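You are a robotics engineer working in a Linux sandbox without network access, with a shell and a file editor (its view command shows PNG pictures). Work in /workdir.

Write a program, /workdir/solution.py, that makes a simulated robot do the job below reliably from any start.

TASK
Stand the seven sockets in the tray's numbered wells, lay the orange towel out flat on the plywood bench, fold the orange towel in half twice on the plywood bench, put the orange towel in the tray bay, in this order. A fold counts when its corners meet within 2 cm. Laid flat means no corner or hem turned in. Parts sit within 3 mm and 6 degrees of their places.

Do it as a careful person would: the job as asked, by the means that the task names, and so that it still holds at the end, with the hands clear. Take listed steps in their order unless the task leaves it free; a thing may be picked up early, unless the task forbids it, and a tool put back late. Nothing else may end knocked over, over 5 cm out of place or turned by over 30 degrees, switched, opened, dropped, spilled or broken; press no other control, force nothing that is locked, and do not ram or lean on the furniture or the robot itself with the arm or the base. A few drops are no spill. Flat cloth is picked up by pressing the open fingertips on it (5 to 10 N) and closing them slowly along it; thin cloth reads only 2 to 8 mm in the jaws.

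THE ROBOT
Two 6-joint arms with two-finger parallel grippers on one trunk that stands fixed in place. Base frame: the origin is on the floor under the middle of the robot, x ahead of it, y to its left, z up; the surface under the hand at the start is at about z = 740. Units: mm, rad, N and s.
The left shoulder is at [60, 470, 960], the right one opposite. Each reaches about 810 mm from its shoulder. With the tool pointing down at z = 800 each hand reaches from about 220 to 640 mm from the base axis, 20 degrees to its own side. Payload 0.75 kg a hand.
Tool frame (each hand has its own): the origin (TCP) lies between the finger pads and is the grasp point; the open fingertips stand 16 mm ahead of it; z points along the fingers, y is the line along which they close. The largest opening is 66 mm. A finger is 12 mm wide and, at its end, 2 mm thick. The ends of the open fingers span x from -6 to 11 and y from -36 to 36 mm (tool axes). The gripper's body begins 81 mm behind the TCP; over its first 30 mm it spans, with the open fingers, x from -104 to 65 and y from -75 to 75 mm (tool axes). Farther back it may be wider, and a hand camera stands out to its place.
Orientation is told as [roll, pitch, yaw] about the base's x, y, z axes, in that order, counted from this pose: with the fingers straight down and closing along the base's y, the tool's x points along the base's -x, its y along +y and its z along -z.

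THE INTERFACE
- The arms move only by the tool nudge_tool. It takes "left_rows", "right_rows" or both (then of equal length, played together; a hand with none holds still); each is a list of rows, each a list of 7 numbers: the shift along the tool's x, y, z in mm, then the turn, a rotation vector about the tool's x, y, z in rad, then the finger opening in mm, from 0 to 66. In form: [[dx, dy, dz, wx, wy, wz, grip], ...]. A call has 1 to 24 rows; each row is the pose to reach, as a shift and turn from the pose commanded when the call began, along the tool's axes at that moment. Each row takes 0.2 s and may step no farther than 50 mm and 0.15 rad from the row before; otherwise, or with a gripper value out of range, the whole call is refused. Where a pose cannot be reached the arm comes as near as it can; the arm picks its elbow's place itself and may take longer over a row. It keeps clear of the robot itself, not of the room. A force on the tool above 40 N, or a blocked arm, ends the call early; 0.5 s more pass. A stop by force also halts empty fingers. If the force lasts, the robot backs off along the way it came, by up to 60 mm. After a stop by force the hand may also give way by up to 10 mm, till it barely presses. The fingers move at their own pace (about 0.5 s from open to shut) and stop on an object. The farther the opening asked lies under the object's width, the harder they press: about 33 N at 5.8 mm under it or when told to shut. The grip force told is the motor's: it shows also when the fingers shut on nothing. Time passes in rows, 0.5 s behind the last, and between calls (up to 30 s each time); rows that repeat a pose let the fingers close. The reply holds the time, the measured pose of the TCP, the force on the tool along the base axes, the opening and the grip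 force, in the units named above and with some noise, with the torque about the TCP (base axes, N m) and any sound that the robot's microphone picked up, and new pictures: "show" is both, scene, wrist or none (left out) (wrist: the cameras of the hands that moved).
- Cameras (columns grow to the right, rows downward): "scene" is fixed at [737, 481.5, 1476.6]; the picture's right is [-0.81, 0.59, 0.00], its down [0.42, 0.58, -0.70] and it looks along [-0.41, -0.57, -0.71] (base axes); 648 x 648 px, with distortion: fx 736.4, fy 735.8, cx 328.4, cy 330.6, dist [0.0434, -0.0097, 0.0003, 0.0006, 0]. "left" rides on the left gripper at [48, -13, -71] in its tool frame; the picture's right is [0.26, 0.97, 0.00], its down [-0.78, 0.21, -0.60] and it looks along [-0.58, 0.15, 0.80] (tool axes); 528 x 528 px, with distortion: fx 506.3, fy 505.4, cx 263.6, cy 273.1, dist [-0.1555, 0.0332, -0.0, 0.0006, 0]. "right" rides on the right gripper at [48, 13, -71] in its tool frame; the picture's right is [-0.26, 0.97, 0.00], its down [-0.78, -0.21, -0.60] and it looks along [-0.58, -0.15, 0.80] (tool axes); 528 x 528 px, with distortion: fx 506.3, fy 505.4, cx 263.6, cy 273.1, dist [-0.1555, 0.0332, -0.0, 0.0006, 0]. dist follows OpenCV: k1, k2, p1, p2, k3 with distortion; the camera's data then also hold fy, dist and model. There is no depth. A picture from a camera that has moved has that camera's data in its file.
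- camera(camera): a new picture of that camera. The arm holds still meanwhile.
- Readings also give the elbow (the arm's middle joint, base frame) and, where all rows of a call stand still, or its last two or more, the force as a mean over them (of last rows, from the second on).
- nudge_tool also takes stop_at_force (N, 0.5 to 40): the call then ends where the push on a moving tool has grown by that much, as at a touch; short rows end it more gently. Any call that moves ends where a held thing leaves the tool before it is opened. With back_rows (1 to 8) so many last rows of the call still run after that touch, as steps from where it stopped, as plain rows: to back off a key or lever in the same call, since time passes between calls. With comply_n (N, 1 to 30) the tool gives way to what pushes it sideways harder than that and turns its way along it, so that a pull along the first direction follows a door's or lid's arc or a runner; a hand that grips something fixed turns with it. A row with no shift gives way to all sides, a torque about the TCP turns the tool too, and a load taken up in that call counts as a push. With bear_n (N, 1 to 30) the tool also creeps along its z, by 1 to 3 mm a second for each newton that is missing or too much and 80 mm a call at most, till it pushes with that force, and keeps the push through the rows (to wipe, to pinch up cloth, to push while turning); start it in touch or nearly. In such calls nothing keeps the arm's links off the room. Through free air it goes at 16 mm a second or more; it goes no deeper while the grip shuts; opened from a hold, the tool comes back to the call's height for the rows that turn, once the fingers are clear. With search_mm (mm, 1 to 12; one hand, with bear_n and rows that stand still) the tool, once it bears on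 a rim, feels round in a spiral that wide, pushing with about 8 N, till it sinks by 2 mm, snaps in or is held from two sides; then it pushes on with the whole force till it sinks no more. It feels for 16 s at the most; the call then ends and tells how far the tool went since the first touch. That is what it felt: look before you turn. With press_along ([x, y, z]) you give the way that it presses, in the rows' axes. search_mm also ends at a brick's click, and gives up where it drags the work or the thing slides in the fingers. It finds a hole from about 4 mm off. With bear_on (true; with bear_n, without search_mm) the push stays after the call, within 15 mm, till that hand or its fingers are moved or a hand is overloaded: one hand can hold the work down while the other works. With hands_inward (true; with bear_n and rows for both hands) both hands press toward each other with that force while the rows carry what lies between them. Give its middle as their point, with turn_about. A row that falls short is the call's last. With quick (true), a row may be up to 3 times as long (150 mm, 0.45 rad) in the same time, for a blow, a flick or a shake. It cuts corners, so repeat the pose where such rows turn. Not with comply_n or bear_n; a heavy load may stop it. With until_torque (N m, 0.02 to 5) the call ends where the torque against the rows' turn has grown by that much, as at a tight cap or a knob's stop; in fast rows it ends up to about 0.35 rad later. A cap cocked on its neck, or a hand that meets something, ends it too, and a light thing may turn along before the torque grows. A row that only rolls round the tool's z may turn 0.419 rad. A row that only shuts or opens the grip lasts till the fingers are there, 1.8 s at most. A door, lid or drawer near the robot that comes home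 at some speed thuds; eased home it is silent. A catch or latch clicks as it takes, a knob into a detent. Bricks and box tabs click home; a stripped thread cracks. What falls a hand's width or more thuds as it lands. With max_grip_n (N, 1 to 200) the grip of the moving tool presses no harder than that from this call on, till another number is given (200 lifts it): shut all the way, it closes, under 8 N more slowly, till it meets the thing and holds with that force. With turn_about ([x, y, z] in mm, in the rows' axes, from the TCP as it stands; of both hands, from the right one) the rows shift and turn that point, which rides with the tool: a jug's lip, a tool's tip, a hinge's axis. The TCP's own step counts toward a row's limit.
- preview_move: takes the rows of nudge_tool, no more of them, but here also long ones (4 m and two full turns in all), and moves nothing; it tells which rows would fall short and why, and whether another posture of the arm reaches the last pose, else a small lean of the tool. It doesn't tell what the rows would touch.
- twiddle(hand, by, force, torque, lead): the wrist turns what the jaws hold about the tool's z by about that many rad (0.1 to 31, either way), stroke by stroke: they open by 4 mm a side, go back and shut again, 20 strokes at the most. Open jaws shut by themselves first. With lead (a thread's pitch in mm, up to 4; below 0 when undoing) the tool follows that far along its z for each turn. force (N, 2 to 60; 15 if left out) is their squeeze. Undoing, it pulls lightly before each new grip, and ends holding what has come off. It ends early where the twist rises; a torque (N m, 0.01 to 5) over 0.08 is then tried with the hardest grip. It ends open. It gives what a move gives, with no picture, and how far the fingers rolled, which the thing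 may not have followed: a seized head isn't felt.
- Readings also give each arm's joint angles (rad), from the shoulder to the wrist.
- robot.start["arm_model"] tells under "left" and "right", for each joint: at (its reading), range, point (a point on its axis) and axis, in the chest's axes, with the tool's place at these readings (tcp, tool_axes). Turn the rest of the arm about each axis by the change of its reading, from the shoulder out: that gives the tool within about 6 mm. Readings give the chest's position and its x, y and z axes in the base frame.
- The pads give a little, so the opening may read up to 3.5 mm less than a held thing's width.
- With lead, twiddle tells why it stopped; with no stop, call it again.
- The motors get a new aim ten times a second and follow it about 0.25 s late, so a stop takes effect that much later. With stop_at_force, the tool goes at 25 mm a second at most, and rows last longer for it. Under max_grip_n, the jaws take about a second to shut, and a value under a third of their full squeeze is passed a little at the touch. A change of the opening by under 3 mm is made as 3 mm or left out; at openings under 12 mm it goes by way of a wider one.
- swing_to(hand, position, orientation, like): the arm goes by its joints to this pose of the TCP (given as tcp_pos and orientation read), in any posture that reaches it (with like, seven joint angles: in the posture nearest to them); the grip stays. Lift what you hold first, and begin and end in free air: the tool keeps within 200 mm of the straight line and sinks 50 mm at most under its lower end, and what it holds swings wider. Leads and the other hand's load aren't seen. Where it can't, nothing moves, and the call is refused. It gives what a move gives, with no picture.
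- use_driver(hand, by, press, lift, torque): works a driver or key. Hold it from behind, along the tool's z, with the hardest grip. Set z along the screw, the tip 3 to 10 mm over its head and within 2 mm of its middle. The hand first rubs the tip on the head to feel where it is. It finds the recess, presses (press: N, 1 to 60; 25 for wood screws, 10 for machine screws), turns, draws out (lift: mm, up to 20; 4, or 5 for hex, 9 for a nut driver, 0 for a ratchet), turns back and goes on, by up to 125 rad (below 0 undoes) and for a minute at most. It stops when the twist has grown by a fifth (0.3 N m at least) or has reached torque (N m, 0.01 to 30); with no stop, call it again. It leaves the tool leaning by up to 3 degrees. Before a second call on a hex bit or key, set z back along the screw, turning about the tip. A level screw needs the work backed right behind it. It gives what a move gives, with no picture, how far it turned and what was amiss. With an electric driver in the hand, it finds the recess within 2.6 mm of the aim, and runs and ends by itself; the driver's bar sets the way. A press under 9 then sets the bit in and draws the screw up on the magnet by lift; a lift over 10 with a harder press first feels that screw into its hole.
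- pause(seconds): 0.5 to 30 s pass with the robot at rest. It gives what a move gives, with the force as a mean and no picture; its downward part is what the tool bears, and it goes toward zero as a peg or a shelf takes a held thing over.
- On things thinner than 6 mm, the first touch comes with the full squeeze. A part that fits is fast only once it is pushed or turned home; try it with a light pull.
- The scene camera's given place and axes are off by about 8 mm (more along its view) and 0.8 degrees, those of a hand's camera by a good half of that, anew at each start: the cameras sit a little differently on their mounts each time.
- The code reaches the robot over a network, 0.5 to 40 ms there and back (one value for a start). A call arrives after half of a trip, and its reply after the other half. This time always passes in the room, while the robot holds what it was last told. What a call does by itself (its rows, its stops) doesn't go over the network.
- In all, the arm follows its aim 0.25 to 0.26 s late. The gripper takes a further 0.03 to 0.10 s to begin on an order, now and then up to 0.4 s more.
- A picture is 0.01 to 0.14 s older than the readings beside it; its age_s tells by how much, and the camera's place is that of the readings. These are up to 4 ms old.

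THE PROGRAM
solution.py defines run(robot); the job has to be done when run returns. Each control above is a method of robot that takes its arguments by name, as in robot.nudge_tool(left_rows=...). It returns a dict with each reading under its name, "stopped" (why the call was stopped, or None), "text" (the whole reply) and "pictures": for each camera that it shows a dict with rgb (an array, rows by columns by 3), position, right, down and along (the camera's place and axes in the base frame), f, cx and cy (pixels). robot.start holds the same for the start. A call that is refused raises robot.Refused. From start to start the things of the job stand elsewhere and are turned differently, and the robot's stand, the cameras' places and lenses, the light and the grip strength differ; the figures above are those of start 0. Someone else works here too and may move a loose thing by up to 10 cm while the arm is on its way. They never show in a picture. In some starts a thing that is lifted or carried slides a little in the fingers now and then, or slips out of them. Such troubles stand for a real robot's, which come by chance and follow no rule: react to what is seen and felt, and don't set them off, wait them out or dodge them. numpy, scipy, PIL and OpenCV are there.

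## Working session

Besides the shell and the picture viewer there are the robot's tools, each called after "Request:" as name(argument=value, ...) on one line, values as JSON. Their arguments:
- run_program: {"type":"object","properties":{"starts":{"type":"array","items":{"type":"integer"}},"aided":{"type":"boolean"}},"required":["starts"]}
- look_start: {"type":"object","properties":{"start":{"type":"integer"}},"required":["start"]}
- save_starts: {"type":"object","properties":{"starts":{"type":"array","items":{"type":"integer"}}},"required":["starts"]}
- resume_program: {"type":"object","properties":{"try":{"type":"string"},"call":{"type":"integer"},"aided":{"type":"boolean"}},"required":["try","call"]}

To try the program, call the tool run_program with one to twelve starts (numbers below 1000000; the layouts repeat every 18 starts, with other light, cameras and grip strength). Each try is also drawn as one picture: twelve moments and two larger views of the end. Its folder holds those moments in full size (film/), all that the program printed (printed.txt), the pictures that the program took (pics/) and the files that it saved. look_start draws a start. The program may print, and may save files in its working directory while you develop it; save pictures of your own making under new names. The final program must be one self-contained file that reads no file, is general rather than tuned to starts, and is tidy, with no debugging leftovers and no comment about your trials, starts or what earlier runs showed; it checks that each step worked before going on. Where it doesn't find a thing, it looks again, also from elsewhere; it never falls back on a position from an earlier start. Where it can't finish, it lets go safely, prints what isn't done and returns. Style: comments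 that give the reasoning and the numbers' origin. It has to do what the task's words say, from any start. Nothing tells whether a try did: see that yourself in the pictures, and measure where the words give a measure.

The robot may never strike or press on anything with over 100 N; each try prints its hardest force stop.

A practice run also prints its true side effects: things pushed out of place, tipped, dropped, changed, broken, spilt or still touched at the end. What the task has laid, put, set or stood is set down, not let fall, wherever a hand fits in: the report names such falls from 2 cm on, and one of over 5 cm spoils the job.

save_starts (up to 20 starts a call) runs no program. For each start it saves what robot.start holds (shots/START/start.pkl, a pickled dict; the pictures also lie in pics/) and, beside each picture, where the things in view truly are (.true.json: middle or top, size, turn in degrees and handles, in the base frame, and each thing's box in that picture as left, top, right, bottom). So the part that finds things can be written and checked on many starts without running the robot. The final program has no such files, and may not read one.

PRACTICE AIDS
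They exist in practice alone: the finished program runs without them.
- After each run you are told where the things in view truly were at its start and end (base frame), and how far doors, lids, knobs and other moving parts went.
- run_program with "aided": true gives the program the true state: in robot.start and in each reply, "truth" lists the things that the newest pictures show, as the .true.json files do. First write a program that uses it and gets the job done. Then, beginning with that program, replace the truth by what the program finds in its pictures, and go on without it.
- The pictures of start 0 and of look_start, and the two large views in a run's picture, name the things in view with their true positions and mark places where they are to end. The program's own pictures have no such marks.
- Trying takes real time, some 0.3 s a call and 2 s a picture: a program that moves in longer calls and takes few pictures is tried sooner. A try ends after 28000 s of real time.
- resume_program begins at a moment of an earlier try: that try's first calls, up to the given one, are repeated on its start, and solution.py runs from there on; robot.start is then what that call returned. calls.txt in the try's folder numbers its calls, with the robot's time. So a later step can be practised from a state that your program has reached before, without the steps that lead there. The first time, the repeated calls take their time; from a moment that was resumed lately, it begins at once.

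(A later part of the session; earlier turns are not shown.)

```bash
cd /workdir; cat dev/t16.py; cat dev/tw.py; cat dev/harness.py; cat dev/mk.sh; cat dev/mock.py; cat dev/m2.py
```

```text
CAP = 1450; REC = []; P = {}
def fspots(c, Q): q = c.tray.local(np.array(Q)); return np.c_[q[:, 0] + 250, -TRAY_HALF[1] - q[:, 1], q[:, 2]]
def rec(c, note, **kw):
    T = tell(c, note)
    REC.append(dict(note=note, call=DEV['calls'], T=fspots(c, T), tips=fspots(c, [a.tip for a in c.arms]), axes=[a.pose[1] for a in c.arms], gaps=[a.gap for a in c.arms], P=dict(P), **kw))
    pickle.dump(REC, open('rec.pkl', 'wb')); return T
def closeups(c, shape, before, stage): pass
class X(Job):
    def axes_for(self, arm, point, way):
        rolls = np.arange(-0.35, 0.2, 0.05) if P['rel'] == 'slide' else np.r_[P.get('roll', 0.06), np.arange(0, -0.4, -0.06)]
        poses = (self.rolled_pose(arm, point, way, roll, 8.0, yaw=lean_and_yaw(arm.goal[1])[1]) for roll in rolls)
        return next((pose[1] for pose in poses if pose), arm.goal[1])
    def open_up(self, arms, way, wide):
        paths, grips = {}, {}
        for arm in arms:
            pos, axes = arm.goal; along = axes[:, 1] * np.sign(axes[:, 1] @ way)
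            if P['rel'] == 'slide':
                g = [arm.gap + 14] * 10; paths[arm] = [(pos, axes)] * 4 + [(pos + k * (42 * way + 24 * UP), axes) for k in np.arange(1, 7) / 6]
            else:
                g = list(np.linspace(arm.gap + 8, wide, 6)); along = along if along[2] > 0 else at(along, 0)
                paths[arm] = [(pos + (k - arm.gap) / 2 * along, axes) for k in g]
                end = paths[arm][-1][0]
                paths[arm] += [(end + k * (26 if P['rel'] == 'wipe' else 0) * way, axes) for k in np.arange(1, 5) / 4]; g += [wide] * 4
            grips[arm] = g
        self.play(paths, grips); self.lift_off(*arms)
    def fold_across(self, shape):
        global HEM_INSET
        END_PINCH[1] = (3.9 / P['open'], float(P['open'])); HEM_INSET = float(P['inset'])
        try: return self.fold1(shape)
        finally: END_PINCH[1] = (0.1, 42.0); HEM_INSET = 25.0
    def fold1(self, shape):
        ahead, leftward = heading(self.tray.yaw), heading(self.tray.yaw + np.pi / 2); side = 30 + P['inset'] - 3
        if not self.hem_poses(shape): return None
        rec(self, 'f1 start')
        for arm in self.arms: self.set_grip(arm, arm.grip, max_grip_n=P['grip'])
        hold = self.hang_over_edge(shape, side); e = 10 + 0.6 * (42 - P['open'])
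        rec(self, 'f1 hung', ok=hold is not None)
        for stages in (((65, 200), (176 + e, 178)), ((175 + P['short'] / 2, 135), (115 + P['short'], 105))):
            if hold is None or self.abreast(hold[0], *[(x, z, hold[1]) for x, z in stages], side=side):
                return self.give_up_hold()
            self.wait(0.5)
        rec(self, 'f1 drawn')
        lanes = {arm: self.measure(arm.tip)[1] for arm in self.arms}
        corners = {arm: self.spot(45, lanes[arm] - (P['inset'] - 7) * arm.side, THICK) for arm in self.arms}
        dx = P['open'] - 4 + P['short']
        axes = {arm: self.axes_for(arm, self.spot(45 + dx, lanes[arm], 12), -ahead) for arm in self.arms}
        for short, height in ((dx + 20, 75), (dx + 6, 50), (dx, 32), (dx, P['z'])):
            if self.steer({arm: self.spot(self.measure(corners[arm])[0] + short, lanes[arm], height) for arm in self.arms}, axes):
                return self.give_up_hold()
            if height > 40:
                corners = {arm: self.corner_in(self.look(arm), corners[arm], ahead - arm.side * leftward) for arm in self.arms}
                dbg('corners', spots(self, np.array(list(corners.values()))))
        rec(self, 'f1 over', corners=fspots(self, list(corners.values())))
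        self.open_up(self.arms, -ahead, P['open'] + 4)
        rec(self, 'f1 laid'); return True
    def carry_end(self, pose, way, fall, goal_of, z, name):
        arm = self.right
        if pose is None: dbg('no pose'); return None
        ok = self.pinch_end(arm, pose, way, 2); rec(self, name + ' pinched', ok=ok)
        if not ok: return self.give_up_hold()
        hold, yaw = at(arm.tip, BENCH), lean_and_yaw(pose[1])[1]; goal = goal_of(hold)
        route = [(hold + 25 * way + 55 * UP, yaw), (hold + 55 * way + 70 * UP, yaw), (goal - 30 * way + 70 * UP, yaw)]
        axes = {arm: self.axes_for(arm, goal + 22 * UP, way)}
        if self.sweep({arm: route}) or any(self.steer({arm: goal - k * way + h * UP}, axes) for k, h in ((8, 55), (0, 40), (0, z))):
            return self.give_up_hold()
        rec(self, name + ' over', goal=fspots(self, [goal])); self.look(arm)
        self.open_up([arm], way, P['open'] + 6)
        rec(self, name + ' laid'); return True
    def fold_along(self, shape):
        END_PINCH[2] = (8.0 / P['open'], float(P['open']))
        a, b, c, d = (tip.point for tip in shape.corners()); way = unit(a - b); across = np.cross(way, UP)
        rec(self, 'f2 start', outline=fspots(self, [a, b, c, d])); self.set_grip(self.right, self.right.grip, max_grip_n=P['grip'])
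        return self.carry_end(self.end_pose(self.right, b + P['hold'] * unit(c - b), way, 2), way, way,
                              lambda hold: a + ((hold - b) @ across - 5) * across - (P['open'] - 6 + P['short']) * way, P['z'], 'f2')
    def unfold(self, pair):
        END_PINCH[2] = (0.19, 42.0); P.update(open=42, rel='free')
        T, _ = towel(self); ahead, left = heading(self.tray.yaw), heading(self.tray.yaw + np.pi / 2)
        rest = T[[k for k in range(4) if k not in pair]]; lead = max(T[pair], key=lambda p: p @ left)
        end = at(lead + (rest.mean(0) - lead) @ ahead * ahead + 62 * ahead, BENCH + 10)
        return self.carry_end(self.end_pose(self.right, end, -left, 2), -left, -left, lambda hold: hold + ((rest.mean(0) - hold) @ left - 392) * left, 16, 'un')
    def stow(self, shape, mock=False):
        END_PINCH[4] = (15.5 / P['open'], float(P['open']))
        a, b, c, d = (tip.point for tip in shape.corners()); way = unit(b + c - a - d)
        goals = {arm: self.tray.place(BAY_X, 68 * arm.side, TRAY_FLOOR) for arm in self.arms}
        plans = ((arm, part, self.end_pose(arm, a + part * (d - a), way, 4)) for part in (P['part'], 0.3) for arm in self.arms
                 if arm.holding_pose(goals[arm], 0, arm.outward(goals[arm]), most=0.5))
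        arm, part, pose = next((plan for plan in plans if plan[2]), (None,) * 3)
        if pose is None: dbg('no stow pose'); return None
        rec(self, 'st start', outline=fspots(self, [a, b, c, d]), part=part, mock=mock); self.set_grip(arm, arm.grip, max_grip_n=200)
        ok = self.pinch_end(arm, pose, way, 4); rec(self, 'st pinched', ok=ok)
        if not ok: return self.give_up_hold()
        goal = goals[arm] + arm.side * (part - 0.5) * (SHORT / 2) * heading(self.tray.yaw)
        hold, yaw, trailing = at(arm.tip, BENCH), lean_and_yaw(pose[1])[1], heading(self.tray.yaw - arm.side * np.pi / 2)
        if mock: goal, trailing = self.spot(40 + part * 145, 72), heading(self.tray.yaw - np.pi / 2)
        route = [(hold + 30 * way + 90 * UP, yaw), (hold + 60 * way + 265 * UP, yaw)]
        yaw += bearing(trailing) - bearing(way); m = 0.55 if mock else 1
        route += [(goal + m * 160 * trailing + 255 * UP, yaw)]
        arc = [(goal + m * k * trailing + z * UP, yaw) for k, z in ((160, 193), (135, 168), (80, 150), (33, 108), (8, 55))]
        if self.sweep({arm: route}) or self.sweep({arm: arc}, 100): return self.give_up_hold()
        self.steer({arm: goal + P['z'] * UP}, {arm: self.axes_for(arm, goal + 22 * UP, -trailing)})
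        rec(self, 'st over'); self.open_up([arm], -trailing, 50); rec(self, 'st laid'); return True
def experiment(robot):
    c = X(robot); c.calibrate(); rng = np.random.default_rng(int(abs(robot.start['left_tcp_pos'][0]) * 10 + abs(robot.start['right_tcp_pos'][1]) * 1000))
    pick = lambda *o: o[rng.integers(len(o))]
    try: c.stand_sockets()
    except Stuck as e: dbg('STUCK', e)
    c.park(*c.arms); checkpoint(c, 'sockets'); c.look_scene(); report_sockets(c)
    combos = [(o, r) for o in (26, 33, 42) for r in ('free', 'wipe', 'slide')]; rng.shuffle(combos); n1 = n2 = n3 = 0; state = 'heap'; shape = None
    combos2 = [(o, r) for o in (35, 42) for r in ('free', 'wipe', 'slide')]; rng.shuffle(combos2)
    try:
        while DEV['t'] < CAP:
            shape = c.scan(c.spot(150, 235) if state != 'packet' else c.spot(120, 140)); T, t = towel(c)
            a, b = (tip.point for tip in shape.corners()[:2]); f = shape.area / LONG / SHORT
            near = all(min(norm((p - q)[:2]) for q in T) < 15 for p in (a, b)) and norm(a - b) > 395
            dbg('STATE', state, f, near, n1, n2, n3)
            if state in ('heap', 'short') and near and c.hem_poses(shape) and (f > 0.9 or state == 'short'):
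                c.steps, c.let_go_at = [], []; P.clear()
                real = n1 >= 9 or DEV['t'] > CAP - 480; o, r = (33, 'free') if real else combos[n1]
                P.update(open=int(o), rel=str(r), inset=pick(25, 36), grip=pick(200, 14), z=pick(15, 21), short=0 if real else 50)
                if real: P.update(inset=30, grip=200, z=17)
                dbg('PARAMS', P); ok = c.fold_across(shape); n1 += 1
                for arm in c.arms: c.set_grip(arm, arm.grip, max_grip_n=200)
                state = ('strip' if real else 'short') if ok else 'short'
            elif state == 'strip' and shape.fits(LONG, SHORT / 2, 40, 40, 40):
                pair = list(np.argsort(fspots(c, T)[:, 1])[2:]); real = n2 >= 5 or DEV['t'] > CAP - 170; o, r = combos2[n2 % 6]; P.clear()
                P.update(open=int(o), rel=str(r), hold=pick(42, 58), grip=200, z=pick(22, 30), short=0 if real else 70)
                if real: P.update(open=42, rel='wipe', z=26)
                dbg('PARAMS', P); ok = c.fold_along(shape); n2 += 1
                if ok and real: state = 'packet'
                elif ok: c.scan(c.spot(120, 140)); c.unfold(pair)
            elif state == 'packet' and shape.fits(LONG / 2, SHORT / 2, 40, 50, 45):
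                P.clear(); P.update(open=pick(42, 48), rel=pick('free', 'wipe'), part=pick(0.3, 0.45), z=pick(20, 28)); dbg('PARAMS', P)
                mock = n3 < 2 and DEV['t'] < CAP - 60; n3 += 1
                if not c.stow(shape, mock): state = 'lost'
                elif not mock: c.scan(c.tray.pos); break
            elif state != 'heap' and f < 0.66: state = 'heap'; c.upset(shape)
            else: state = 'heap'; c.spread(shape)
    except Stuck as e: dbg('STUCK', e)
    c.give_up_hold(); c.park(*c.arms); tell(c, 'END'); report_sockets(c)
def towel(c):
    t = DEV['truth']['orange towel']; return np.array([mine(c, p) for p in t['own_corners']]), t
def snap(c, note='', *arms):
    c.look_scene()
    for a in arms: c.look(a)
    P, t = towel(c); dbg('TOWEL', note, P.round().tolist(), 'open', t.get('lies_open'), 'top', t.get('top_z'), 'sides', np.linalg.norm(P - np.roll(P, -1, 0), axis=1), [a.gap for a in c.arms]); return P
def over(c, arm, target, h=420):
    pose = c.overhead(arm, target, h)
    if pose: c.travel(arm, pose, grip=OPEN); return c.look(arm)
def yaw_of(arm): return lean_and_yaw(arm.goal[1])[1]
SCANS = []
def dbg_snap(c, note):
    if DEV['truth']: snap(c, note)
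def dbg_scan(c, grid, mask, shape):
    P = None
    if 'orange towel' in DEV['truth']:
        P, t = towel(c); dbg('SCAN area', round(shape.area / LONG / SHORT, 3), 'open', t.get('lies_open'), 'top', t.get('top_z'), P.round().tolist(), np.linalg.norm(P - np.roll(P, -1, 0), axis=1))
    else: dbg('SCAN area', round(shape.area / LONG / SHORT, 3))
    for tip in shape.tips()[:6]:
        d = np.linalg.norm((P - tip.point)[:, :2], axis=1) if P is not None else np.zeros(1)
        dbg('      tip', tip.point[:2], float(tip.score), np.array(tip.features) * [57.3, 1, 1, 1], f'c{d.argmin()} {d.min():.0f}')
    SCANS.append(dict(call=DEV['calls'], low=grid.low, mask=np.packbits(mask), shape=mask.shape, truth=P)); pickle.dump(SCANS, open('scans.pkl', 'wb'))
def spots(c, P): q = c.tray.local(P); return np.c_[q[:, 0] + 250, -TRAY_HALF[1] - q[:, 1], q[:, 2]].round().astype(int).tolist()
def tell(c, note):
    c.look_scene(); P, t = towel(c); dbg('TOWEL', note, spots(c, P), 'open', t.get('lies_open'), 'top', t.get('top_z'), 'tips', spots(c, np.array([a.tip for a in c.arms])), [a.gap for a in c.arms]); return P
def pull(c, arm, point, inward, target, inset=INSET, lift=18, look=False):
    hold = at(point, BENCH) + inset * inward; pose = c.pinch_pose(arm, hold, inward)[1]
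    if pose is None: dbg('no pose'); return
    ok = c.pinch(arm, pose); y = yaw_of(arm)
    if look: c.look(arm)
    goal = at(target, BENCH) + inset * inward
    s = c.sweep({arm: [(hold + lift * UP, y), (goal + lift * UP, y), (goal + 6 * UP, y)]}, speed=100)
    if look: c.look(arm)
    c.release(arm); dbg('pulled', ok, s)
class Job(SocketWork, TowelWork): pass
def report_sockets(c):
    c.look_scene()
    T = DEV['truth']['call-out tray']; tr = Tray(*T['centre'][:2], np.radians(T['yaw'] + 90))
    out = []
    for z in SIZES:
        t = sock(z); e = np.array(t['centre']) - (tr.well(z) + (HEIGHT[z] / 2 - WELL_DEPTH) * UP)
        out.append(f"{z}:{norm(e):.1f}/{t.get('tilt')}")
    dbg('SOCKETS', ' '.join(out), T['centre'], T['yaw'])
def next_params():
    import json
    q = json.load(open('/workdir/dev/queue.json')); P = q.pop(0) if len(q) > 1 else q[0]
    try: json.dump(q, open('/workdir/dev/queue.json', 'w'))
    except Exception as e: dbg('queue not writable', e)
    dbg('PARAMS', P); return P
def true_corners(c):
    P, _ = towel(c); m = P.mean(0)
    P = P[np.argsort([(bearing(p - m) - np.pi / 2) % (2 * np.pi) for p in P])]
    return [Tip(at(p, BENCH), unit(at(unit(P[k - 1] - p) + unit(P[(k + 1) % 4] - p), 0)), 1.0) for k, p in enumerate(P)]
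# ---- development only ----
import pickle, time, os, traceback, sys
np.set_printoptions(precision=1, suppress=True, linewidth=220)
LOG = open('log.txt', 'w'); PICS = []; DEV = {'calls': 0, 'tag': '', 'truth': {}, 't': 0, 'n': {}}
def dbg(*a):
    print(f"[{DEV['calls']} {DEV['t']:.0f}s]", *[f'{x:.2f}' if isinstance(x, float) else x for x in a], file=LOG, flush=True)
def dbg_move(hands, plans, reply, options):
    for arm in plans:
        p, R = arm.pose; g, G = arm.goal
        dbg('   mv', arm.name[0], 'tip', arm.tip, 'goal-p', g - p, 'rot', np.degrees(turn_vector(G @ R.T)), 'F', arm.force, 'gap', arm.gap,
            reply['stopped'] or '', [l for l in reply['text'].split('\n') if not l.startswith(('left_', 'right_', 'chest', 't:')) and 'joints allow' not in l] or '')
def dbg_img(name, img):
    DEV['k'] = DEV.get('k', 0) + 1
    cv2.imwrite(f"dbg_{DEV['calls']:03d}_{name}.jpg", img[..., ::-1] if img.ndim == 3 else img)
class Spy:
    def __init__(s, robot): s.r = robot; s.start = robot.start; s.Refused = robot.Refused; s.note(robot.start)
    def note(s, res):
        DEV['t'] = res.get('t', DEV['t'])
        for t in res.get('truth', None) or []: DEV['truth'][t['name']] = t
    def __getattr__(s, name):
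        def call(**kw):
            res = getattr(s.r, name)(**kw); DEV['calls'] += 1; s.note(res); return res
        return call
def spy_pictures():
    def wrap_(fn, kind):
        def inner(self, *a):
            v = fn(self, *a); DEV['tag'] = sys._getframe(1).f_code.co_name
            cam = a[0].name if a else 'scene'
            PICS.append(dict(call=DEV['calls'], cam=cam, tag=DEV['tag'], png=cv2.imencode('.png', v.rgb, [cv2.IMWRITE_PNG_COMPRESSION, 1])[1], pos=v.pos, axes=v.axes, focal=v.focal, centre=v.centre, dist=v.dist,
                             free=np.packbits(v.free), truth=dict(DEV['truth']), poses={m.name: (*m.pose, m.gap) for m in self.arms}, tray=self.tray and (*self.tray.pos[:2], self.tray.yaw)))
            return v
        return inner
    Hands.look = wrap_(Hands.look, 'hand'); Hands.look_scene = wrap_(Hands.look_scene, 'scene')
spy_pictures()
def freeze(o):
    if isinstance(o, (Arm, Tray)): return {'__cls__': type(o).__name__, **o.__dict__}
    return o
def thaw(o):
    if isinstance(o, dict) and '__cls__' in o:
        x = object.__new__(globals()[o['__cls__']]); x.__dict__.update({k: v for k, v in o.items() if k != '__cls__'}); return x
    return o
def checkpoint(cell, name):
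    st = {k: freeze(v) for k, v in cell.__dict__.items() if k not in ('robot', 'arms') and isinstance(freeze(v), (dict, tuple, list, set, float, int, np.ndarray, type(None))) and k not in ('loose',)}
    try: pickle.dump((DEV['calls'], st, DEV['truth']), open(f'ck_{name}.pkl', 'wb'))
    except Exception as e: dbg('checkpoint failed', e)
    dbg('CHECKPOINT', name, DEV['calls'])
def restore(robot, cls, base=None, call=0):
    import glob
    best, dist = None, 10
    for f in sorted(glob.glob('/workdir/runs/*/ck_*.pkl'), key=os.path.getmtime):
        n, st, tr = pickle.load(open(f, 'rb'))
        if 'left_tcp_pos' not in robot.start: continue
        d = max(np.abs(st[h]['read'][0] - robot.start[h + '_tcp_pos']).max() for h in ('left', 'right'))
        if d <= dist + 0.01: best, dist = (f, n, st, tr), d
    dbg('match', dist, robot.start.get('t'), robot.start.get('left_tcp_pos'), robot.start.get('right_tcp_pos'))
    if base: best = (base, call, *pickle.load(open(glob.glob(f'/workdir/runs/{base}*/ck_*.pkl')[0], 'rb'))[1:])
    f, n, st, tr = best
    cell = object.__new__(cls); cell.__dict__.update({k: thaw(v) for k, v in st.items()}); cell.robot = robot; cell.arms = (cell.left, cell.right)
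    if base:
        for arm in cell.arms: arm.note(robot.start); arm.command = arm.read; arm.grip = 0.0 if arm.gap < 20 else arm.gap
    cell.let_go_at = []
    DEV['calls'] = n; DEV['truth'] = {**tr, **DEV['truth']}; dbg('restored', f)
    return cell
def true_of(cell, name):
    t = DEV['truth'][name]; return t
def shift_of(cell): return at(cell.tray.pos - DEV['truth']['call-out tray']['centre'], 0)
WORDS = dict(zip(SIZES, 'eleven thirteen fifteen seventeen nineteen twenty-two twenty-four'.split()))
def run(robot):
    t0 = time.time()
    try: experiment(Spy(robot))
    except Exception: print(traceback.format_exc()[-1200:]); dbg(traceback.format_exc())
    finally:
        pickle.dump(PICS, open('views.pkl', 'wb')); dbg('real time', time.time() - t0)
def mine(cell, p):
    """truth frame -> my frame"""
    T = DEV['truth']['call-out tray']['centre']; return cell.tray.place(p[0] - T[0], p[1] - T[1], p[2] - BENCH)
def sock(size): return DEV['truth'][WORDS[size] + ' millimetre socket']
#!/bin/bash
cd /workdir; cat src/[a-y]_*.py dev/harness.py dev/tw.py dev/$1.py > solution.py; python3 dev/names.py solution.py; date
# dry run of solution.py with a perfect robot and synthetic towel outlines
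import sys, os, pickle, numpy as np
os.makedirs('/tmp/mock', exist_ok=True); os.chdir('/tmp/mock'); sys.path.insert(0, '/workdir')
import solution as S
from solution import *
def make(cls, ck='043_start67'):
    n, st, tr = pickle.load(open(f'/workdir/runs/{ck}/ck_sockets.pkl', 'rb'))
    c = object.__new__(cls); c.__dict__.update({k: thaw(v) for k, v in st.items()}); c.arms = (c.left, c.right); DEV['truth'] = tr
    c.steps = []; c.let_go_at = []; c.random = np.random.default_rng(0); c.loose = []; c.mirages = []
    g = Grid(c.spot(-90, 700), c.spot(560, -330), 1.0); c.shirt = (g, np.zeros(g.shape, bool)); c.g = g
    d = pickle.load(open(f'/workdir/runs/{ck}/views.pkl', 'rb'))[-3]
    v = object.__new__(View); v.__dict__.update(d); v.rgb = cv2.imdecode(d['png'], 1); n = v.rgb.shape[0]; v.edge_maps = {}; v.free = np.ones((n, n), bool)
    def play(paths, grips=None, **o):
        for arm, path in paths.items():
            for p in path:
                if not arm.reaches(*p, slack=0): print('   unreachable', arm.name, c.measure(p[0]).round(), sys._getframe(1).f_code.co_name); break
            g = np.broadcast_to((grips or {}).get(arm, arm.grip), len(path))[-1]
            arm.command = arm.read = arm.read_pose(*path[-1]); arm.grip = float(g); arm.gap = max(float(g), 9.0)
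        DEV['t'] += 0.2 * max(len(p) for p in paths.values()) + 0.5; DEV['calls'] += 1
    c.play = play; c.look = lambda arm: v; c.look_scene = lambda: v; c.wait = lambda s: None; c.v = v
    return c
def rect(c, x0, y0, w, l, corners=None):
    q = c.tray.local(c.g.points(BENCH)); x, y = q[..., 0] + 250, -TRAY_HALF[1] - q[..., 1]
    T = DEV['truth']['call-out tray']['centre']
    DEV['truth']['orange towel']['own_corners'] = [[T[0] - 250 + a, T[1] - 145 - b, 745] for a, b in corners or ((x0, y0), (x0, y0 + l), (x0 + w, y0 + l), (x0 + w, y0))]
    return Shape(c.g, (x > x0) & (x < x0 + w) & (y > y0) & (y < y0 + l), [c.v])
from mock import *
for ck in ('043_start55','043_start59','043_start67'):
  c=make(X,ck); ahead=heading(c.tray.yaw); print(ck)
  for op,roll in ((26,.16),(26,.1),(33,.127),(42,.1)):
    S.END_PINCH[1]=(roll,op)
    print(op,roll,[[int(c.end_pose(c.right,c.spot(x,y),ahead,1) is not None) for x in (15,30,50,80)] for y in (400,428,445,460)])
  p=c.spot(55,428); ax=turn(.16*np.cross(ahead,UP))@tool_axes(c.right.outward(p)+wrap(np.pi/2-c.right.outward(p),np.pi)); R=c.right
  print(R.angles(p-TIP*ax[:,2],ax).round(2).tolist(), norm(p-216*ax[:,2]-R.shoulder))
```

```bash
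cd /workdir; cat src/b_arm.py src/d_cell.py
```

```text
# ======================================================================================
# The arms
# ======================================================================================

# Tool axes (columns) in the frame of the last link, whose x runs along the fingers.
LINK_TO_TOOL = np.array([[0.0, 0, 1], [0, 1, 0], [-1, 0, 0]])
X_AXIS, Y_AXIS = np.eye(3)[:2]
ROW_MM, ROW_RAD, ROWS = 46.0, 0.135, 24     # a little under nudge_tool's limits

# What lies between the readings and the truth, with the spread to be expected of each.
# Shoulder and elbow are nearly true; the degrees that the tool is off come from the wrist.
JOINTS, TOOL_SHIFT, BASE_SHIFT, CAMERA_TURN = slice(0, 6), slice(6, 9), slice(9, 12), slice(12, 15)
ERROR_SPREAD = np.r_[[0.01] * 3, [0.04] * 3, [5.0] * 3, 3.0, 3.0, 6.0, [0.007] * 3]


def finger_points(opening):
    """Points on the two fingers, which taper to their tips (tool axes; measured in pictures)."""
    return np.array([[(x * (5.4 + 0.19 * s), side * (opening / 2 + y * (2.5 + 0.45 * s)), TIP - s)
                      for s in range(0, 71, 5) for x in (-1, 0, 1) for y in (0, 0.5, 1)] for side in (-1, 1)])


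class Arm:
    """One arm's kinematics, calibration and last command.

    Poses are (position, axes) of the TCP. A read pose is one as the motors tell it; all
    other poses are true ones, in the frame that the calibration shares between the cameras.
    """

    def __init__(self, name, start):
        self.name = name
        self.side = 1 if name == "left" else -1
        model = start["arm_model"][name]
        shoulder, elbow, wrist = (np.array(model["point"][j]) for j in (1, 3, 5))
        self.shoulder = np.array(start["chest position"]) + shoulder @ np.array(start["chest axes"])
        self.upper, self.fore, self.hand = norm(elbow - shoulder), norm(wrist - elbow), norm(model["tcp"] - wrist)
        self.errors = np.zeros(len(ERROR_SPREAD))
        self.note(start)
        self.command = self.read
        self.grip = OPEN
        # The camera's given mount, and its place as the fingertips in its pictures tell it.
        view = View(start["pictures"][name])
        self.mount_pos = self.read[1].T @ (view.pos - self.read[0])
        self.mount_axes = view.axes @ self.read[1]
        self.camera_pos = self.mount_pos.copy()

    def note(self, reply):
        def field(key):
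            return reply[f"{self.name}_{key}"]
        axes = Rotation.from_euler("xyz", field("orientation")).as_matrix() @ FINGERS_DOWN
        self.read = (np.array(field("tcp_pos"), float), axes)
        self.gap = float(field("finger_gap"))
        self.force = np.array(field("ft_force"), float)

    def angles(self, pos, axes):
        """Swing, rise of upper arm and forearm, and the wrist's roll, bend and spin."""
        wrist = pos - self.hand * axes[:, 2] - self.shoulder
        span = min(norm(wrist), self.upper + self.fore - 0.01)
        rise = np.arctan2(wrist[2], norm(wrist[:2]))

        def corner(near, far):
            return np.arccos(np.clip((near ** 2 + span ** 2 - far ** 2) / (2 * near * span), -1, 1))
        swing, fore = bearing(wrist), rise - corner(self.fore, self.upper)
        m = (turn(swing * UP) @ turn(-fore * Y_AXIS)).T @ axes @ LINK_TO_TOOL.T
        return np.array([swing, rise + corner(self.upper, self.fore), fore, np.arctan2(m[1, 0], -m[2, 0]),
                         np.arccos(np.clip(m[0, 0], -1, 1)), np.arctan2(m[0, 1], m[0, 2])])

    def forward(self, angles):
        swing, upper, fore, roll, bend, spin = angles
        out = self.upper * np.cos(upper) + self.fore * np.cos(fore)
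        wrist = out * heading(swing) + (self.upper * np.sin(upper) + self.fore * np.sin(fore)) * UP
        axes = (turn(swing * UP) @ turn(-fore * Y_AXIS) @ turn(roll * X_AXIS) @ turn(bend * Y_AXIS)
                @ turn(spin * X_AXIS) @ LINK_TO_TOOL)
        return self.shoulder + wrist + self.hand * axes[:, 2], axes

    def true_pose(self, read, errors=None):
        errors = self.errors if errors is None else errors
        pos, axes = self.forward(self.angles(*read) + errors[JOINTS])
        return pos + axes @ errors[TOOL_SHIFT] + errors[BASE_SHIFT], axes

    def read_pose(self, pos, axes):
        pos = pos - axes @ self.errors[TOOL_SHIFT] - self.errors[BASE_SHIFT]
        return self.forward(self.angles(pos, axes) - self.errors[JOINTS])

    @property
    def pose(self):
        """Where the tool is."""
        return self.true_pose(self.read)

    @property
    def goal(self):
        """Where the tool is told to be; the soft joints stop some millimetres off it."""
        return self.true_pose(self.command)

    @property
    def tip(self):
        pos, axes = self.pose
        return pos + TIP * axes[:, 2]

    def calibrated(self, view, errors=None):
        """A picture of this hand's camera, with the camera at its true place."""
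        errors = self.errors if errors is None else errors
        axes = view.axes.T @ self.mount_axes
        pos, axes = self.true_pose((view.pos - axes @ self.mount_pos, axes), errors)
        return view.placed(pos + axes @ self.camera_pos, self.mount_axes @ turn(errors[CAMERA_TURN]) @ axes.T)

    def hide_fingers(self, view, opening):
        on_hand = view.placed(self.camera_pos, self.mount_axes)
        for finger in finger_points(opening):
            on_hand.hide(finger, 6)
        view.free = on_hand.free
        return view

    def outward(self, point):
        """Bearing of a point as seen from the shoulder."""
        return bearing(at(point, 0) - self.shoulder)

    def reaches(self, pos, axes, slack=20.0):
        """True if the pose leaves the elbow some slack and the wrist clear of its limits.

        The upper arm stays 0.154 rad over the level at least. The wrist bends by 2.2 rad and
        spins by 3.05 rad at most; nearly straight, its two rolls would swing wildly.
        """
        span = norm(pos - axes @ (self.errors[TOOL_SHIFT] + self.hand * UP) - self.errors[BASE_SHIFT] - self.shoulder)
        if not 200 < span < self.upper + self.fore - slack:
            return False
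        _, upper, _, roll, bend, spin = self.angles(pos, axes)
        return upper > 0.16 + 0.0015 * slack and abs(roll) < 1.3 and 0.25 < bend < 2.05 and abs(spin) < 2.85

    def holding_pose(self, tip, yaw, towards=None, least=0.0, most=1.4, slack=20.0):
        """The most upright pose that brings the fingertips to a point, or None."""
        for lean in np.arange(least, most + 1e-6, 0.02):
            axes = tool_axes(yaw, lean, towards)
            if self.reaches(tip - TIP * axes[:, 2], axes, slack):
                return tip - TIP * axes[:, 2], axes
        return None

    def glide(self, start, end, step=ROW_MM, count=None):
        """Poses along a straight line; the spin keeps within the wrist's range on the way."""
        (lean_a, yaw_a), (lean_b, yaw_b) = lean_and_yaw(start[1]), lean_and_yaw(end[1])
        out_a, out_b = self.outward(start[0]), self.outward(end[0])
        yaw_a, yaw_b = out_a + wrap(yaw_a - out_a), out_b + wrap(yaw_b - out_b)
        sweep = np.hypot(norm(lean_b - lean_a), 1.15 * (yaw_b - yaw_a))
        count = count or max(1, int(np.ceil(max(norm(end[0] - start[0]) / step, sweep / (0.9 * ROW_RAD)))))
        return [(start[0] + k * (end[0] - start[0]),
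                 turn(lean_a + k * (lean_b - lean_a)) @ turn((yaw_a + k * (yaw_b - yaw_a)) * UP) @ FINGERS_DOWN)
                for k in np.arange(1, count + 1) / count]


class Hands:
    """Moves the two arms to true poses and takes calibrated pictures."""

    def __init__(self, robot):
        self.robot = robot
        self.left, self.right = Arm("left", robot.start), Arm("right", robot.start)
        self.arms = (self.left, self.right)
        self.scene_place = None     # the scene camera's true place and axes, once known

    def other(self, arm):
        return self.right if arm is self.left else self.left

    def note(self, reply):
        for arm in self.arms:
            arm.note(reply)
        return reply

    def play(self, paths, grips=None, **options):
        """Run the arms through lists of poses, together. Returns why it stopped, or None.

        grips gives an arm's new opening, as one number or as one for each pose.
        """
        count = max(len(path) for path in paths.values())
        plans = {}
        for arm, path in paths.items():
            grip = np.broadcast_to((grips or {}).get(arm, arm.grip), len(path))
            plan = [(arm.read_pose(*pose), float(np.clip(g, 0, OPEN))) for pose, g in zip(path, grip)]
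            plans[arm] = plan + plan[-1:] * (count - len(plan))
        plans = self.within_limits(plans, 3 if options.get("quick") else 1)
        for first in range(0, len(next(iter(plans.values()))), ROWS):
            rows = {}
            for arm, plan in plans.items():
                pos, axes = arm.command
                rows[arm.name + "_rows"] = [
                    [*map(float, axes.T @ (p - pos)), *map(float, turn_vector(axes.T @ a)), grip]
                    for (p, a), grip in plan[first:first + ROWS]]
                arm.command, arm.grip = plan[first:first + ROWS][-1]
            reply = self.note(self.robot.nudge_tool(**rows, **options))
            dbg_move(self, plans, reply, options)  #DBG
            stopped = reply["stopped"] or ("out of reach" in reply["text"] and "out of reach")
            if stopped or "bear_n" in options:
                for arm in plans:       # the robot has shifted the command to where the tool is
                    arm.command = arm.read
            if stopped:
                return stopped
        return None

    @staticmethod
    def within_limits(plans, pace):
        """Cut rows that are too long into equal parts, alike for both arms."""
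        last = {arm: arm.command for arm in plans}
        out = {arm: [] for arm in plans}
        for rows in zip(*plans.values()):
            steps = {arm: (pose[0] - last[arm][0], turn_vector(pose[1] @ last[arm][1].T))
                     for arm, (pose, _) in zip(plans, rows)}
            parts = 1 + int(max(max(norm(shift) / 49.5, norm(spin) / 0.148) for shift, spin in steps.values()) / pace)
            for arm, (pose, grip) in zip(plans, rows):
                shift, spin = steps[arm]
                out[arm] += [((last[arm][0] + k * shift, turn(k * spin) @ last[arm][1]), grip)
                             for k in np.arange(1, parts + 1) / parts]
                last[arm] = pose
        return out

    def move(self, arm, *poses, grip=None, step=ROW_MM, **options):
        """Move one arm in straight lines through the poses, and let it come to rest."""
        path = [arm.goal]
        for pose in poses:
            path += arm.glide(path[-1], pose, step)
        return self.play({arm: path[1:] + path[-1:]}, None if grip is None else {arm: grip}, **options)

    def creep(self, arm, pose, way, stops, **options):
        """Come to a pose along a direction, halting at these distances before it.

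        Friction leaves the joints behind their command by much the same amount as long as they
        keep their direction, so each step adds the lag that the last one left.
        """
        for distance in stops:
            (pos, axes), (goal_pos, goal_axes) = arm.pose, arm.goal
            self.move(arm, (pose[0] - distance * way + goal_pos - pos, goal_axes @ axes.T @ pose[1]), step=20, **options)
        return arm.pose[0] - pose[0]

    def shift(self, arm, offset, **options):
        pos, axes = arm.goal
        return self.move(arm, (pos + offset, axes), **options)

    def set_grip(self, arm, grip, rows=1, **options):
        return self.play({arm: [arm.goal] * rows}, {arm: grip}, **options)

    def wait(self, seconds):
        self.note(self.robot.pause(seconds=seconds))

    def picture(self, camera):
        return View(self.robot.camera(camera=camera)["pictures"][camera])

    def look(self, arm):
        return arm.hide_fingers(arm.calibrated(self.picture(arm.name)), arm.gap)

    def look_scene(self):
        view = self.picture("scene")
        return view.placed(*self.scene_place) if self.scene_place else view


# The robot's own stand reaches over the bench's near edge up to here (seen in pictures).
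STAND_FRONT, STAND_TOP = 185.0, 835.0


class Cell(Hands):
    """The calibrated robot at its bench."""

    def __init__(self, robot):
        super().__init__(robot)
        self.tray = None

    def park(self, *arms):
        """Swing hands up and out to their own side, clear of the work and the cameras."""
        paths = {}
        for arm in arms:
            pos, axes = arm.goal
            rest = (at(arm.shoulder + [270, -70 * arm.side, 0], BENCH + 290), tool_axes(-0.3 * arm.side, 0.25))
            if norm(pos - rest[0]) > 30:
                high = (at(pos, max(pos[2], BENCH + 150)), axes)
                paths[arm] = (arm.glide(arm.goal, high) if pos[2] < BENCH + 145 else []) + arm.glide(high, rest)
        if paths:
            self.play(paths, {arm: OPEN for arm in paths})

    def viewpoint(self, arm, target, distance, axes):
        """The pose with these axes from which the camera sees the target clear of the fingers."""
        sight = unit(axes @ arm.mount_axes.T @ [0, -0.12, 1])
        pos = target - distance * sight - axes @ arm.camera_pos
        # 110 mm over the bench clears all that stands on it, a heap of cloth included.
        clear = pos[2] > BENCH + 110 + TIP and pos[0] > 210
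        return (pos, axes) if clear and arm.reaches(pos, axes) else None

    def overhead(self, arm, target, distance, sight=-UP):
        """The reachable pose that sees the target most nearly along a line of sight, or None."""
        out, best = arm.outward(target), (np.inf, None)
        now = wrap(lean_and_yaw(arm.goal[1])[1] - out)
        for spin in np.arange(-2.7, 2.71, 0.3):
            leans = [(0, 0)] + [(a, b) for a in (0.2, 0.4, 0.55, 0.7) for b in np.arange(12) * np.pi / 6]
            for lean, towards in leans:
                axes = tool_axes(out + spin, lean, out + towards)
                steep = unit(axes @ arm.mount_axes.T @ [0, -0.12, 1]) @ sight
                cost = np.arccos(min(steep, 1.0)) + 0.06 * abs(spin - now)
                if cost < best[0]:
                    pose = self.viewpoint(arm, target, distance, axes)
                    best = (cost, pose) if pose else best
        return best[1]

    def travel(self, arm, pose, **options):
        """Go to a pose by a way that passes over all that stands on the bench."""
        (pos, axes), high = arm.goal, BENCH + 115
        corners = [(at(pos, high), axes)] * bool(pos[2] < high) + [(at(pose[0], high), pose[1])] * bool(pose[0][2] < high)
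        return self.move(arm, *corners, pose, pose, **options)

    def look_down(self, target, distance, sight=-UP):
        """Bring the nearer hand's camera over a point. Returns that arm, or None."""
        for arm in sorted(self.arms, key=lambda arm: norm(arm.shoulder - target)):
            pose = self.overhead(arm, target, distance, sight)
            if pose:
                self.park(self.other(arm))
                self.travel(arm, pose, grip=OPEN)
                return arm
        return None

    def clearance(self, pose, opening, sockets, cloth=()):
        """How far the hand in this pose keeps from bench, tray, robot's stand, sockets and cloth."""
        body = [(x, y, z) for x in (-104, -20, 65) for y in (-75, -38, 0, 38, 75) for z in (-81, -111)] + [(75, 0, -55)]
        points = pose[0] + np.vstack([*finger_points(opening), body]) @ pose[1].T
        local = self.tray.local(points)
        # Heights are held better than places, so they count threefold.
        wall = (local[:, 0] > 110) | ((np.abs(local[:, 1]) > TRAY_HALF[1] - TRAY_WALL - 4) & (local[:, 0] > TRAY_ROW_END - 4))
        top = np.where(wall, TRAY_WALL_TOP, np.where(local[:, 0] < TRAY_ROW_END + 4, TRAY_ROW_TOP - 3, TRAY_FLOOR))
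        gaps = [np.maximum(self.tray.distance(points), 3 * (local[:, 2] - top)), 3 * local[:, 2],
                np.maximum(points[:, 0] - STAND_FRONT, points[:, 2] - STAND_TOP)]
        gaps += [socket.distance(points) for socket in sockets]
        gaps += [(np.abs((socket.body() - pose[0]) @ pose[1] - [-20, 0, -140]) - [85, 75, 59]).max(1) for socket in sockets]
        if len(cloth):      # cloth gives way, so it only has to stay out from between the fingers and under the body
            cloth = (np.array(cloth) - pose[0]) @ pose[1]
            gaps.append(4 + 0.4 * np.maximum(np.maximum(np.abs(cloth[:, 0]) - 8, np.abs(cloth[:, 1]) - opening / 2), 0))
            gaps.append(4 + 0.4 * np.maximum((np.abs(cloth - [-20, 0, -110]) - [100, 85, 45]).max(1), 0))
        return min(gap.min() for gap in gaps)

    def find_tray(self):
        """The tray (None if it does not show) and the scene picture that it was sought in."""
        view = self.picture("scene")
        score, tray, _ = match_row(view, np.array([420.0, 100, 0]), 350, np.radians(np.arange(-30, 31, 2.0)))[0]
        dbg("tray", score, tray.pos, tray.yaw)  #DBG
        return tray if score > 0.15 else None, view

    def tour(self, arm, tray, opening):
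        """Pictures of the tray from postures in which each wrist joint shows its offset."""
        views = []
        for spin, lean, towards in ((0, 0, 0), (0.7, 0.45, -2.0), (1.4, 0.3, 0), (2.4, 0.55, 0), (0.3, 0.3, 0.5),
                                    (-0.7, 0.45, 2.0), (-1.4, 0.35, -0.5), (-2.3, 0.55, 0.2), (0, 0.3, np.pi)):
            poses = (self.viewpoint(arm, target, distance, tool_axes(out + spin * arm.side, lean, out + towards * arm.side))
                     for along in (0, 50, 100) for distance in (270, 330, 400)
                     for target in [tray.place(-70, along * arm.side, 20)] for out in [arm.outward(target)])
            pose = next((pose for pose in poses if pose), None)
            if pose:
                self.travel(arm, pose, grip=opening)
                views.append(self.picture(arm.name))
        self.park(arm)
        return views

    def measure_arms(self):
        """Look at the tray from several postures of each arm and solve for the arms' errors.

        True if the pictures agree; they do not, for one, if the tray was moved in between.
        """
        tray, scene = self.find_tray()
        pictures = []
        for arm in self.arms if tray else ():
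            arm.errors = 0 * arm.errors
            for opening in (OPEN, 40.0):    # wide open, a finger may lie outside the picture
                views = self.tour(arm, tray, opening)
                if len(views) > 1 and fit_fingertips(arm, views, opening):
                    pictures += [(arm, arm.hide_fingers(view, opening)) for view in views]
                    break
        fits = [snap_to_tray(arm.calibrated(view), tray) for arm, view in pictures]
        for _ in range(3):
            sightings = [(arm, view, *fit[:2]) for (arm, view), fit in zip(pictures, fits) if fit[2] > 80]
            if {sighting[0] for sighting in sightings} != set(self.arms):
                return False
            tray, misses = solve_calibration(self.arms, tray, sightings)
            fits = [fit_to_tray(arm.calibrated(view), tray, (6, 4, 3, 2), [0.01] * 3 + [3.0] * 3) for arm, view in pictures]
        self.tray = tray
        dbg("calibrated", self.tray.pos, self.tray.yaw, misses, [s[0].name[0] for s in sightings], len(pictures))  #DBG
        for arm in self.arms: dbg(arm.name, np.degrees(arm.errors[:6]), arm.errors[6:12], np.degrees(arm.errors[12:]))  #DBG
        _, seen, _ = match_row(scene, self.tray.well(17), 60, self.tray.yaw + np.radians(np.arange(-3, 3.1, 0.5)))[0]  #DBG
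        scene = scene.moved(np.r_[0, 0, self.tray.yaw - seen.yaw, self.tray.well(17) - seen.well(17)], seen.well(17))  #DBG
        scene, _, agree = fit_to_tray(scene, self.tray, (5, 3, 2), [0.01] * 3 + [8.0] * 3)  #DBG
        self.scene_place = (scene.pos, scene.axes)  #DBG
        return (misses < 6).sum() > 0.8 * len(pictures)

    def calibrate(self):
        for attempt in range(3):
            self.park(*self.arms)
            for arm in self.arms if attempt else ():    # in case it was the arms that hid the tray
                self.shift(arm, [-40 * attempt, 50 * attempt * arm.side, 0])
            if self.measure_arms():
                return
        raise Stuck("the cameras do not show the tray well enough to go by")
```

```bash
cd /workdir; sed -n 258,274p src/f_towel.py; cat dev/m1.py; cat dev/lg.sh dev/res.sh; cat dev/r1.py | head -40
```

```text
        self.park(*[other for other in self.arms if other is not arm and other.grip > 0])
        self.travel(arm, (pose[0] + 45 * UP, pose[1]), grip=opening)
        miss = self.creep(arm, (pose[0] + 3 * UP, pose[1]), -UP, (20, 8, 0))
        dbg("touch miss", miss)  #DBG
        return dict(bear_n=force, press_along=[float(k) for k in arm.command[1].T @ -UP])

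    def pinch(self, arm, pose, opening=STRADDLE, force=5.0, follow=np.zeros(3)):
        """Press the fingertips on the cloth and close them slowly. True if cloth is in the jaws.

        The hand moves by follow for each millimetre that a finger closes.
        """
        press = self.touch(arm, pose, opening, force)
        if force > 5:
            self.set_grip(arm, opening, 6, **press)
            dbg('pressed', arm.tip, 'outer z', arm.tip[2] - BENCH - arm.gap / 2 * abs(arm.pose[1][2, 1]), arm.force)  #DBG
        for _ in range(3):      # cloth that slides off a pad is taken for a loss, and halts the fingers
            grips = np.r_[[arm.gap] * 5, np.linspace(arm.gap - 4, 0, 12), 0, 0]
from mock import *
for ck in ('043_start67','043_start55','043_start65','043_start59'):
  c=make(X,ck); print(ck,c.tray.pos)
  for rel in ('free','slide','wipe'):
    S.P.update(open=26,rel=rel,inset=36,grip=14,z=15,short=50); t=DEV['t']; print(c.fold_across(rect(c,50,30,290,434)),DEV['t']-t)
    S.P.update(open=35,hold=42,z=22,short=70); print(c.fold_along(rect(c,45,30,145,434)))
    rect(c,45,30,145,250,[(45,30),(45,100),(45,95),(45,30)]); print(c.unfold([1,2]))
    S.P.update(open=48,part=.45); print(c.stow(rect(c,45,30,145,217),True),c.stow(rect(c,45,30,145,217)))
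  print('drag',c.drag(rect(c,-10,30,290,434),c.spot(45,30)),c.drag(rect(c,150,60,290,434),c.spot(45,30)))
#!/bin/bash
# short log: lg.sh RUN [from-call]
f=$(ls -d /workdir/runs/$1*|head -1)/log.txt
awk -v n=${2:-0} '{c=substr($1,2)+0; if (c>=n || $1 !~ /^\[/) print}' $f | grep -v "   tip\|   sink" | grep -v "   mv" | sed 's/\.0\([],]\)/\1/g; s/array//g; s/  */ /g' | cut -c1-${3:-190}
awk -v n=${2:-0} '{c=substr($1,2)+0; if (c>=n) print}' $f | grep "reach\|stopped" | sed 's/goal-p.*gap/gap/; s/; the commanded.*//' | cut -c1-150
#!/bin/bash
for d in $(ls -d /workdir/runs/$1_*); do echo "== $(basename $d) stages: $(grep STAGE $d/log.txt | awk '{printf "%s", $5}') $(grep 'CHECKPOINT sockets' $d/log.txt | cut -d' ' -f1-2) $(grep 'STUCK\|Error' $d/log.txt | tr '\n' ' ')"; grep "RESULT" $d/log.txt | sed 's/ tips.*//; s/\.00//g; s/, /,/g; s/TOWEL //; s/ open [0-9.]*//' | cut -c1-150; done
import pickle, glob, sys, numpy as np
np.set_printoptions(precision=0, suppress=True, linewidth=220)
rows=[]
for f in sorted(glob.glob(f'/workdir/runs/{sys.argv[1]}_*/rec.pkl')):
    R=pickle.load(open(f,'rb')); name=f.split('/')[-2][4:]
    for i,r in enumerate(R):
        if r['note']!='f1 start': continue
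        seq={}
        for q in R[i+1:i+5]:
            if q['note'].endswith('start'): break
            seq[q['note'][3:]]=q
        P=r['P']; head=f"{name[5:]} #{r['call']} o{P['open']} {P['rel']:5s} i{P['inset']} g{P['grip']:3d} z{P['z']}"
        if 'laid' not in seq: print(head,'FAILED', list(seq), seq.get('hung',{}).get('ok')); continue
        d,o,l=seq['drawn'],seq['over'],seq['laid']; top=np.argsort(d['T'][:,2])[2:]; low=np.argsort(d['T'][:,2])[:2]
        top=top[np.argsort(d['T'][top,1])]; low=low[np.argsort(d['T'][low,1])]; s=head
        for k in (0,1):
            tip=o['tips'][k]; t=l['T'][top[k]]; sg=1 if k==0 else -1
            s+=f" | g{o['gaps'][k]:4.1f} land {tip[0]-t[0]:3.0f} out {sg*(tip[1]-t[1]):3.0f} z{t[2]:3.0f} lowx {o['T'][low[k],0]:3.0f} mv {np.linalg.norm((l['T']-d['T'])[low[k],:2]):2.0f} dy {l['T'][low[k],1]-t[1]:3.0f} est {o['corners'][k][0]-o['T'][low[k],0]:3.0f}"
        rows.append((P['open'],P['rel'],s))
for r in sorted(rows): print(r[2])
```

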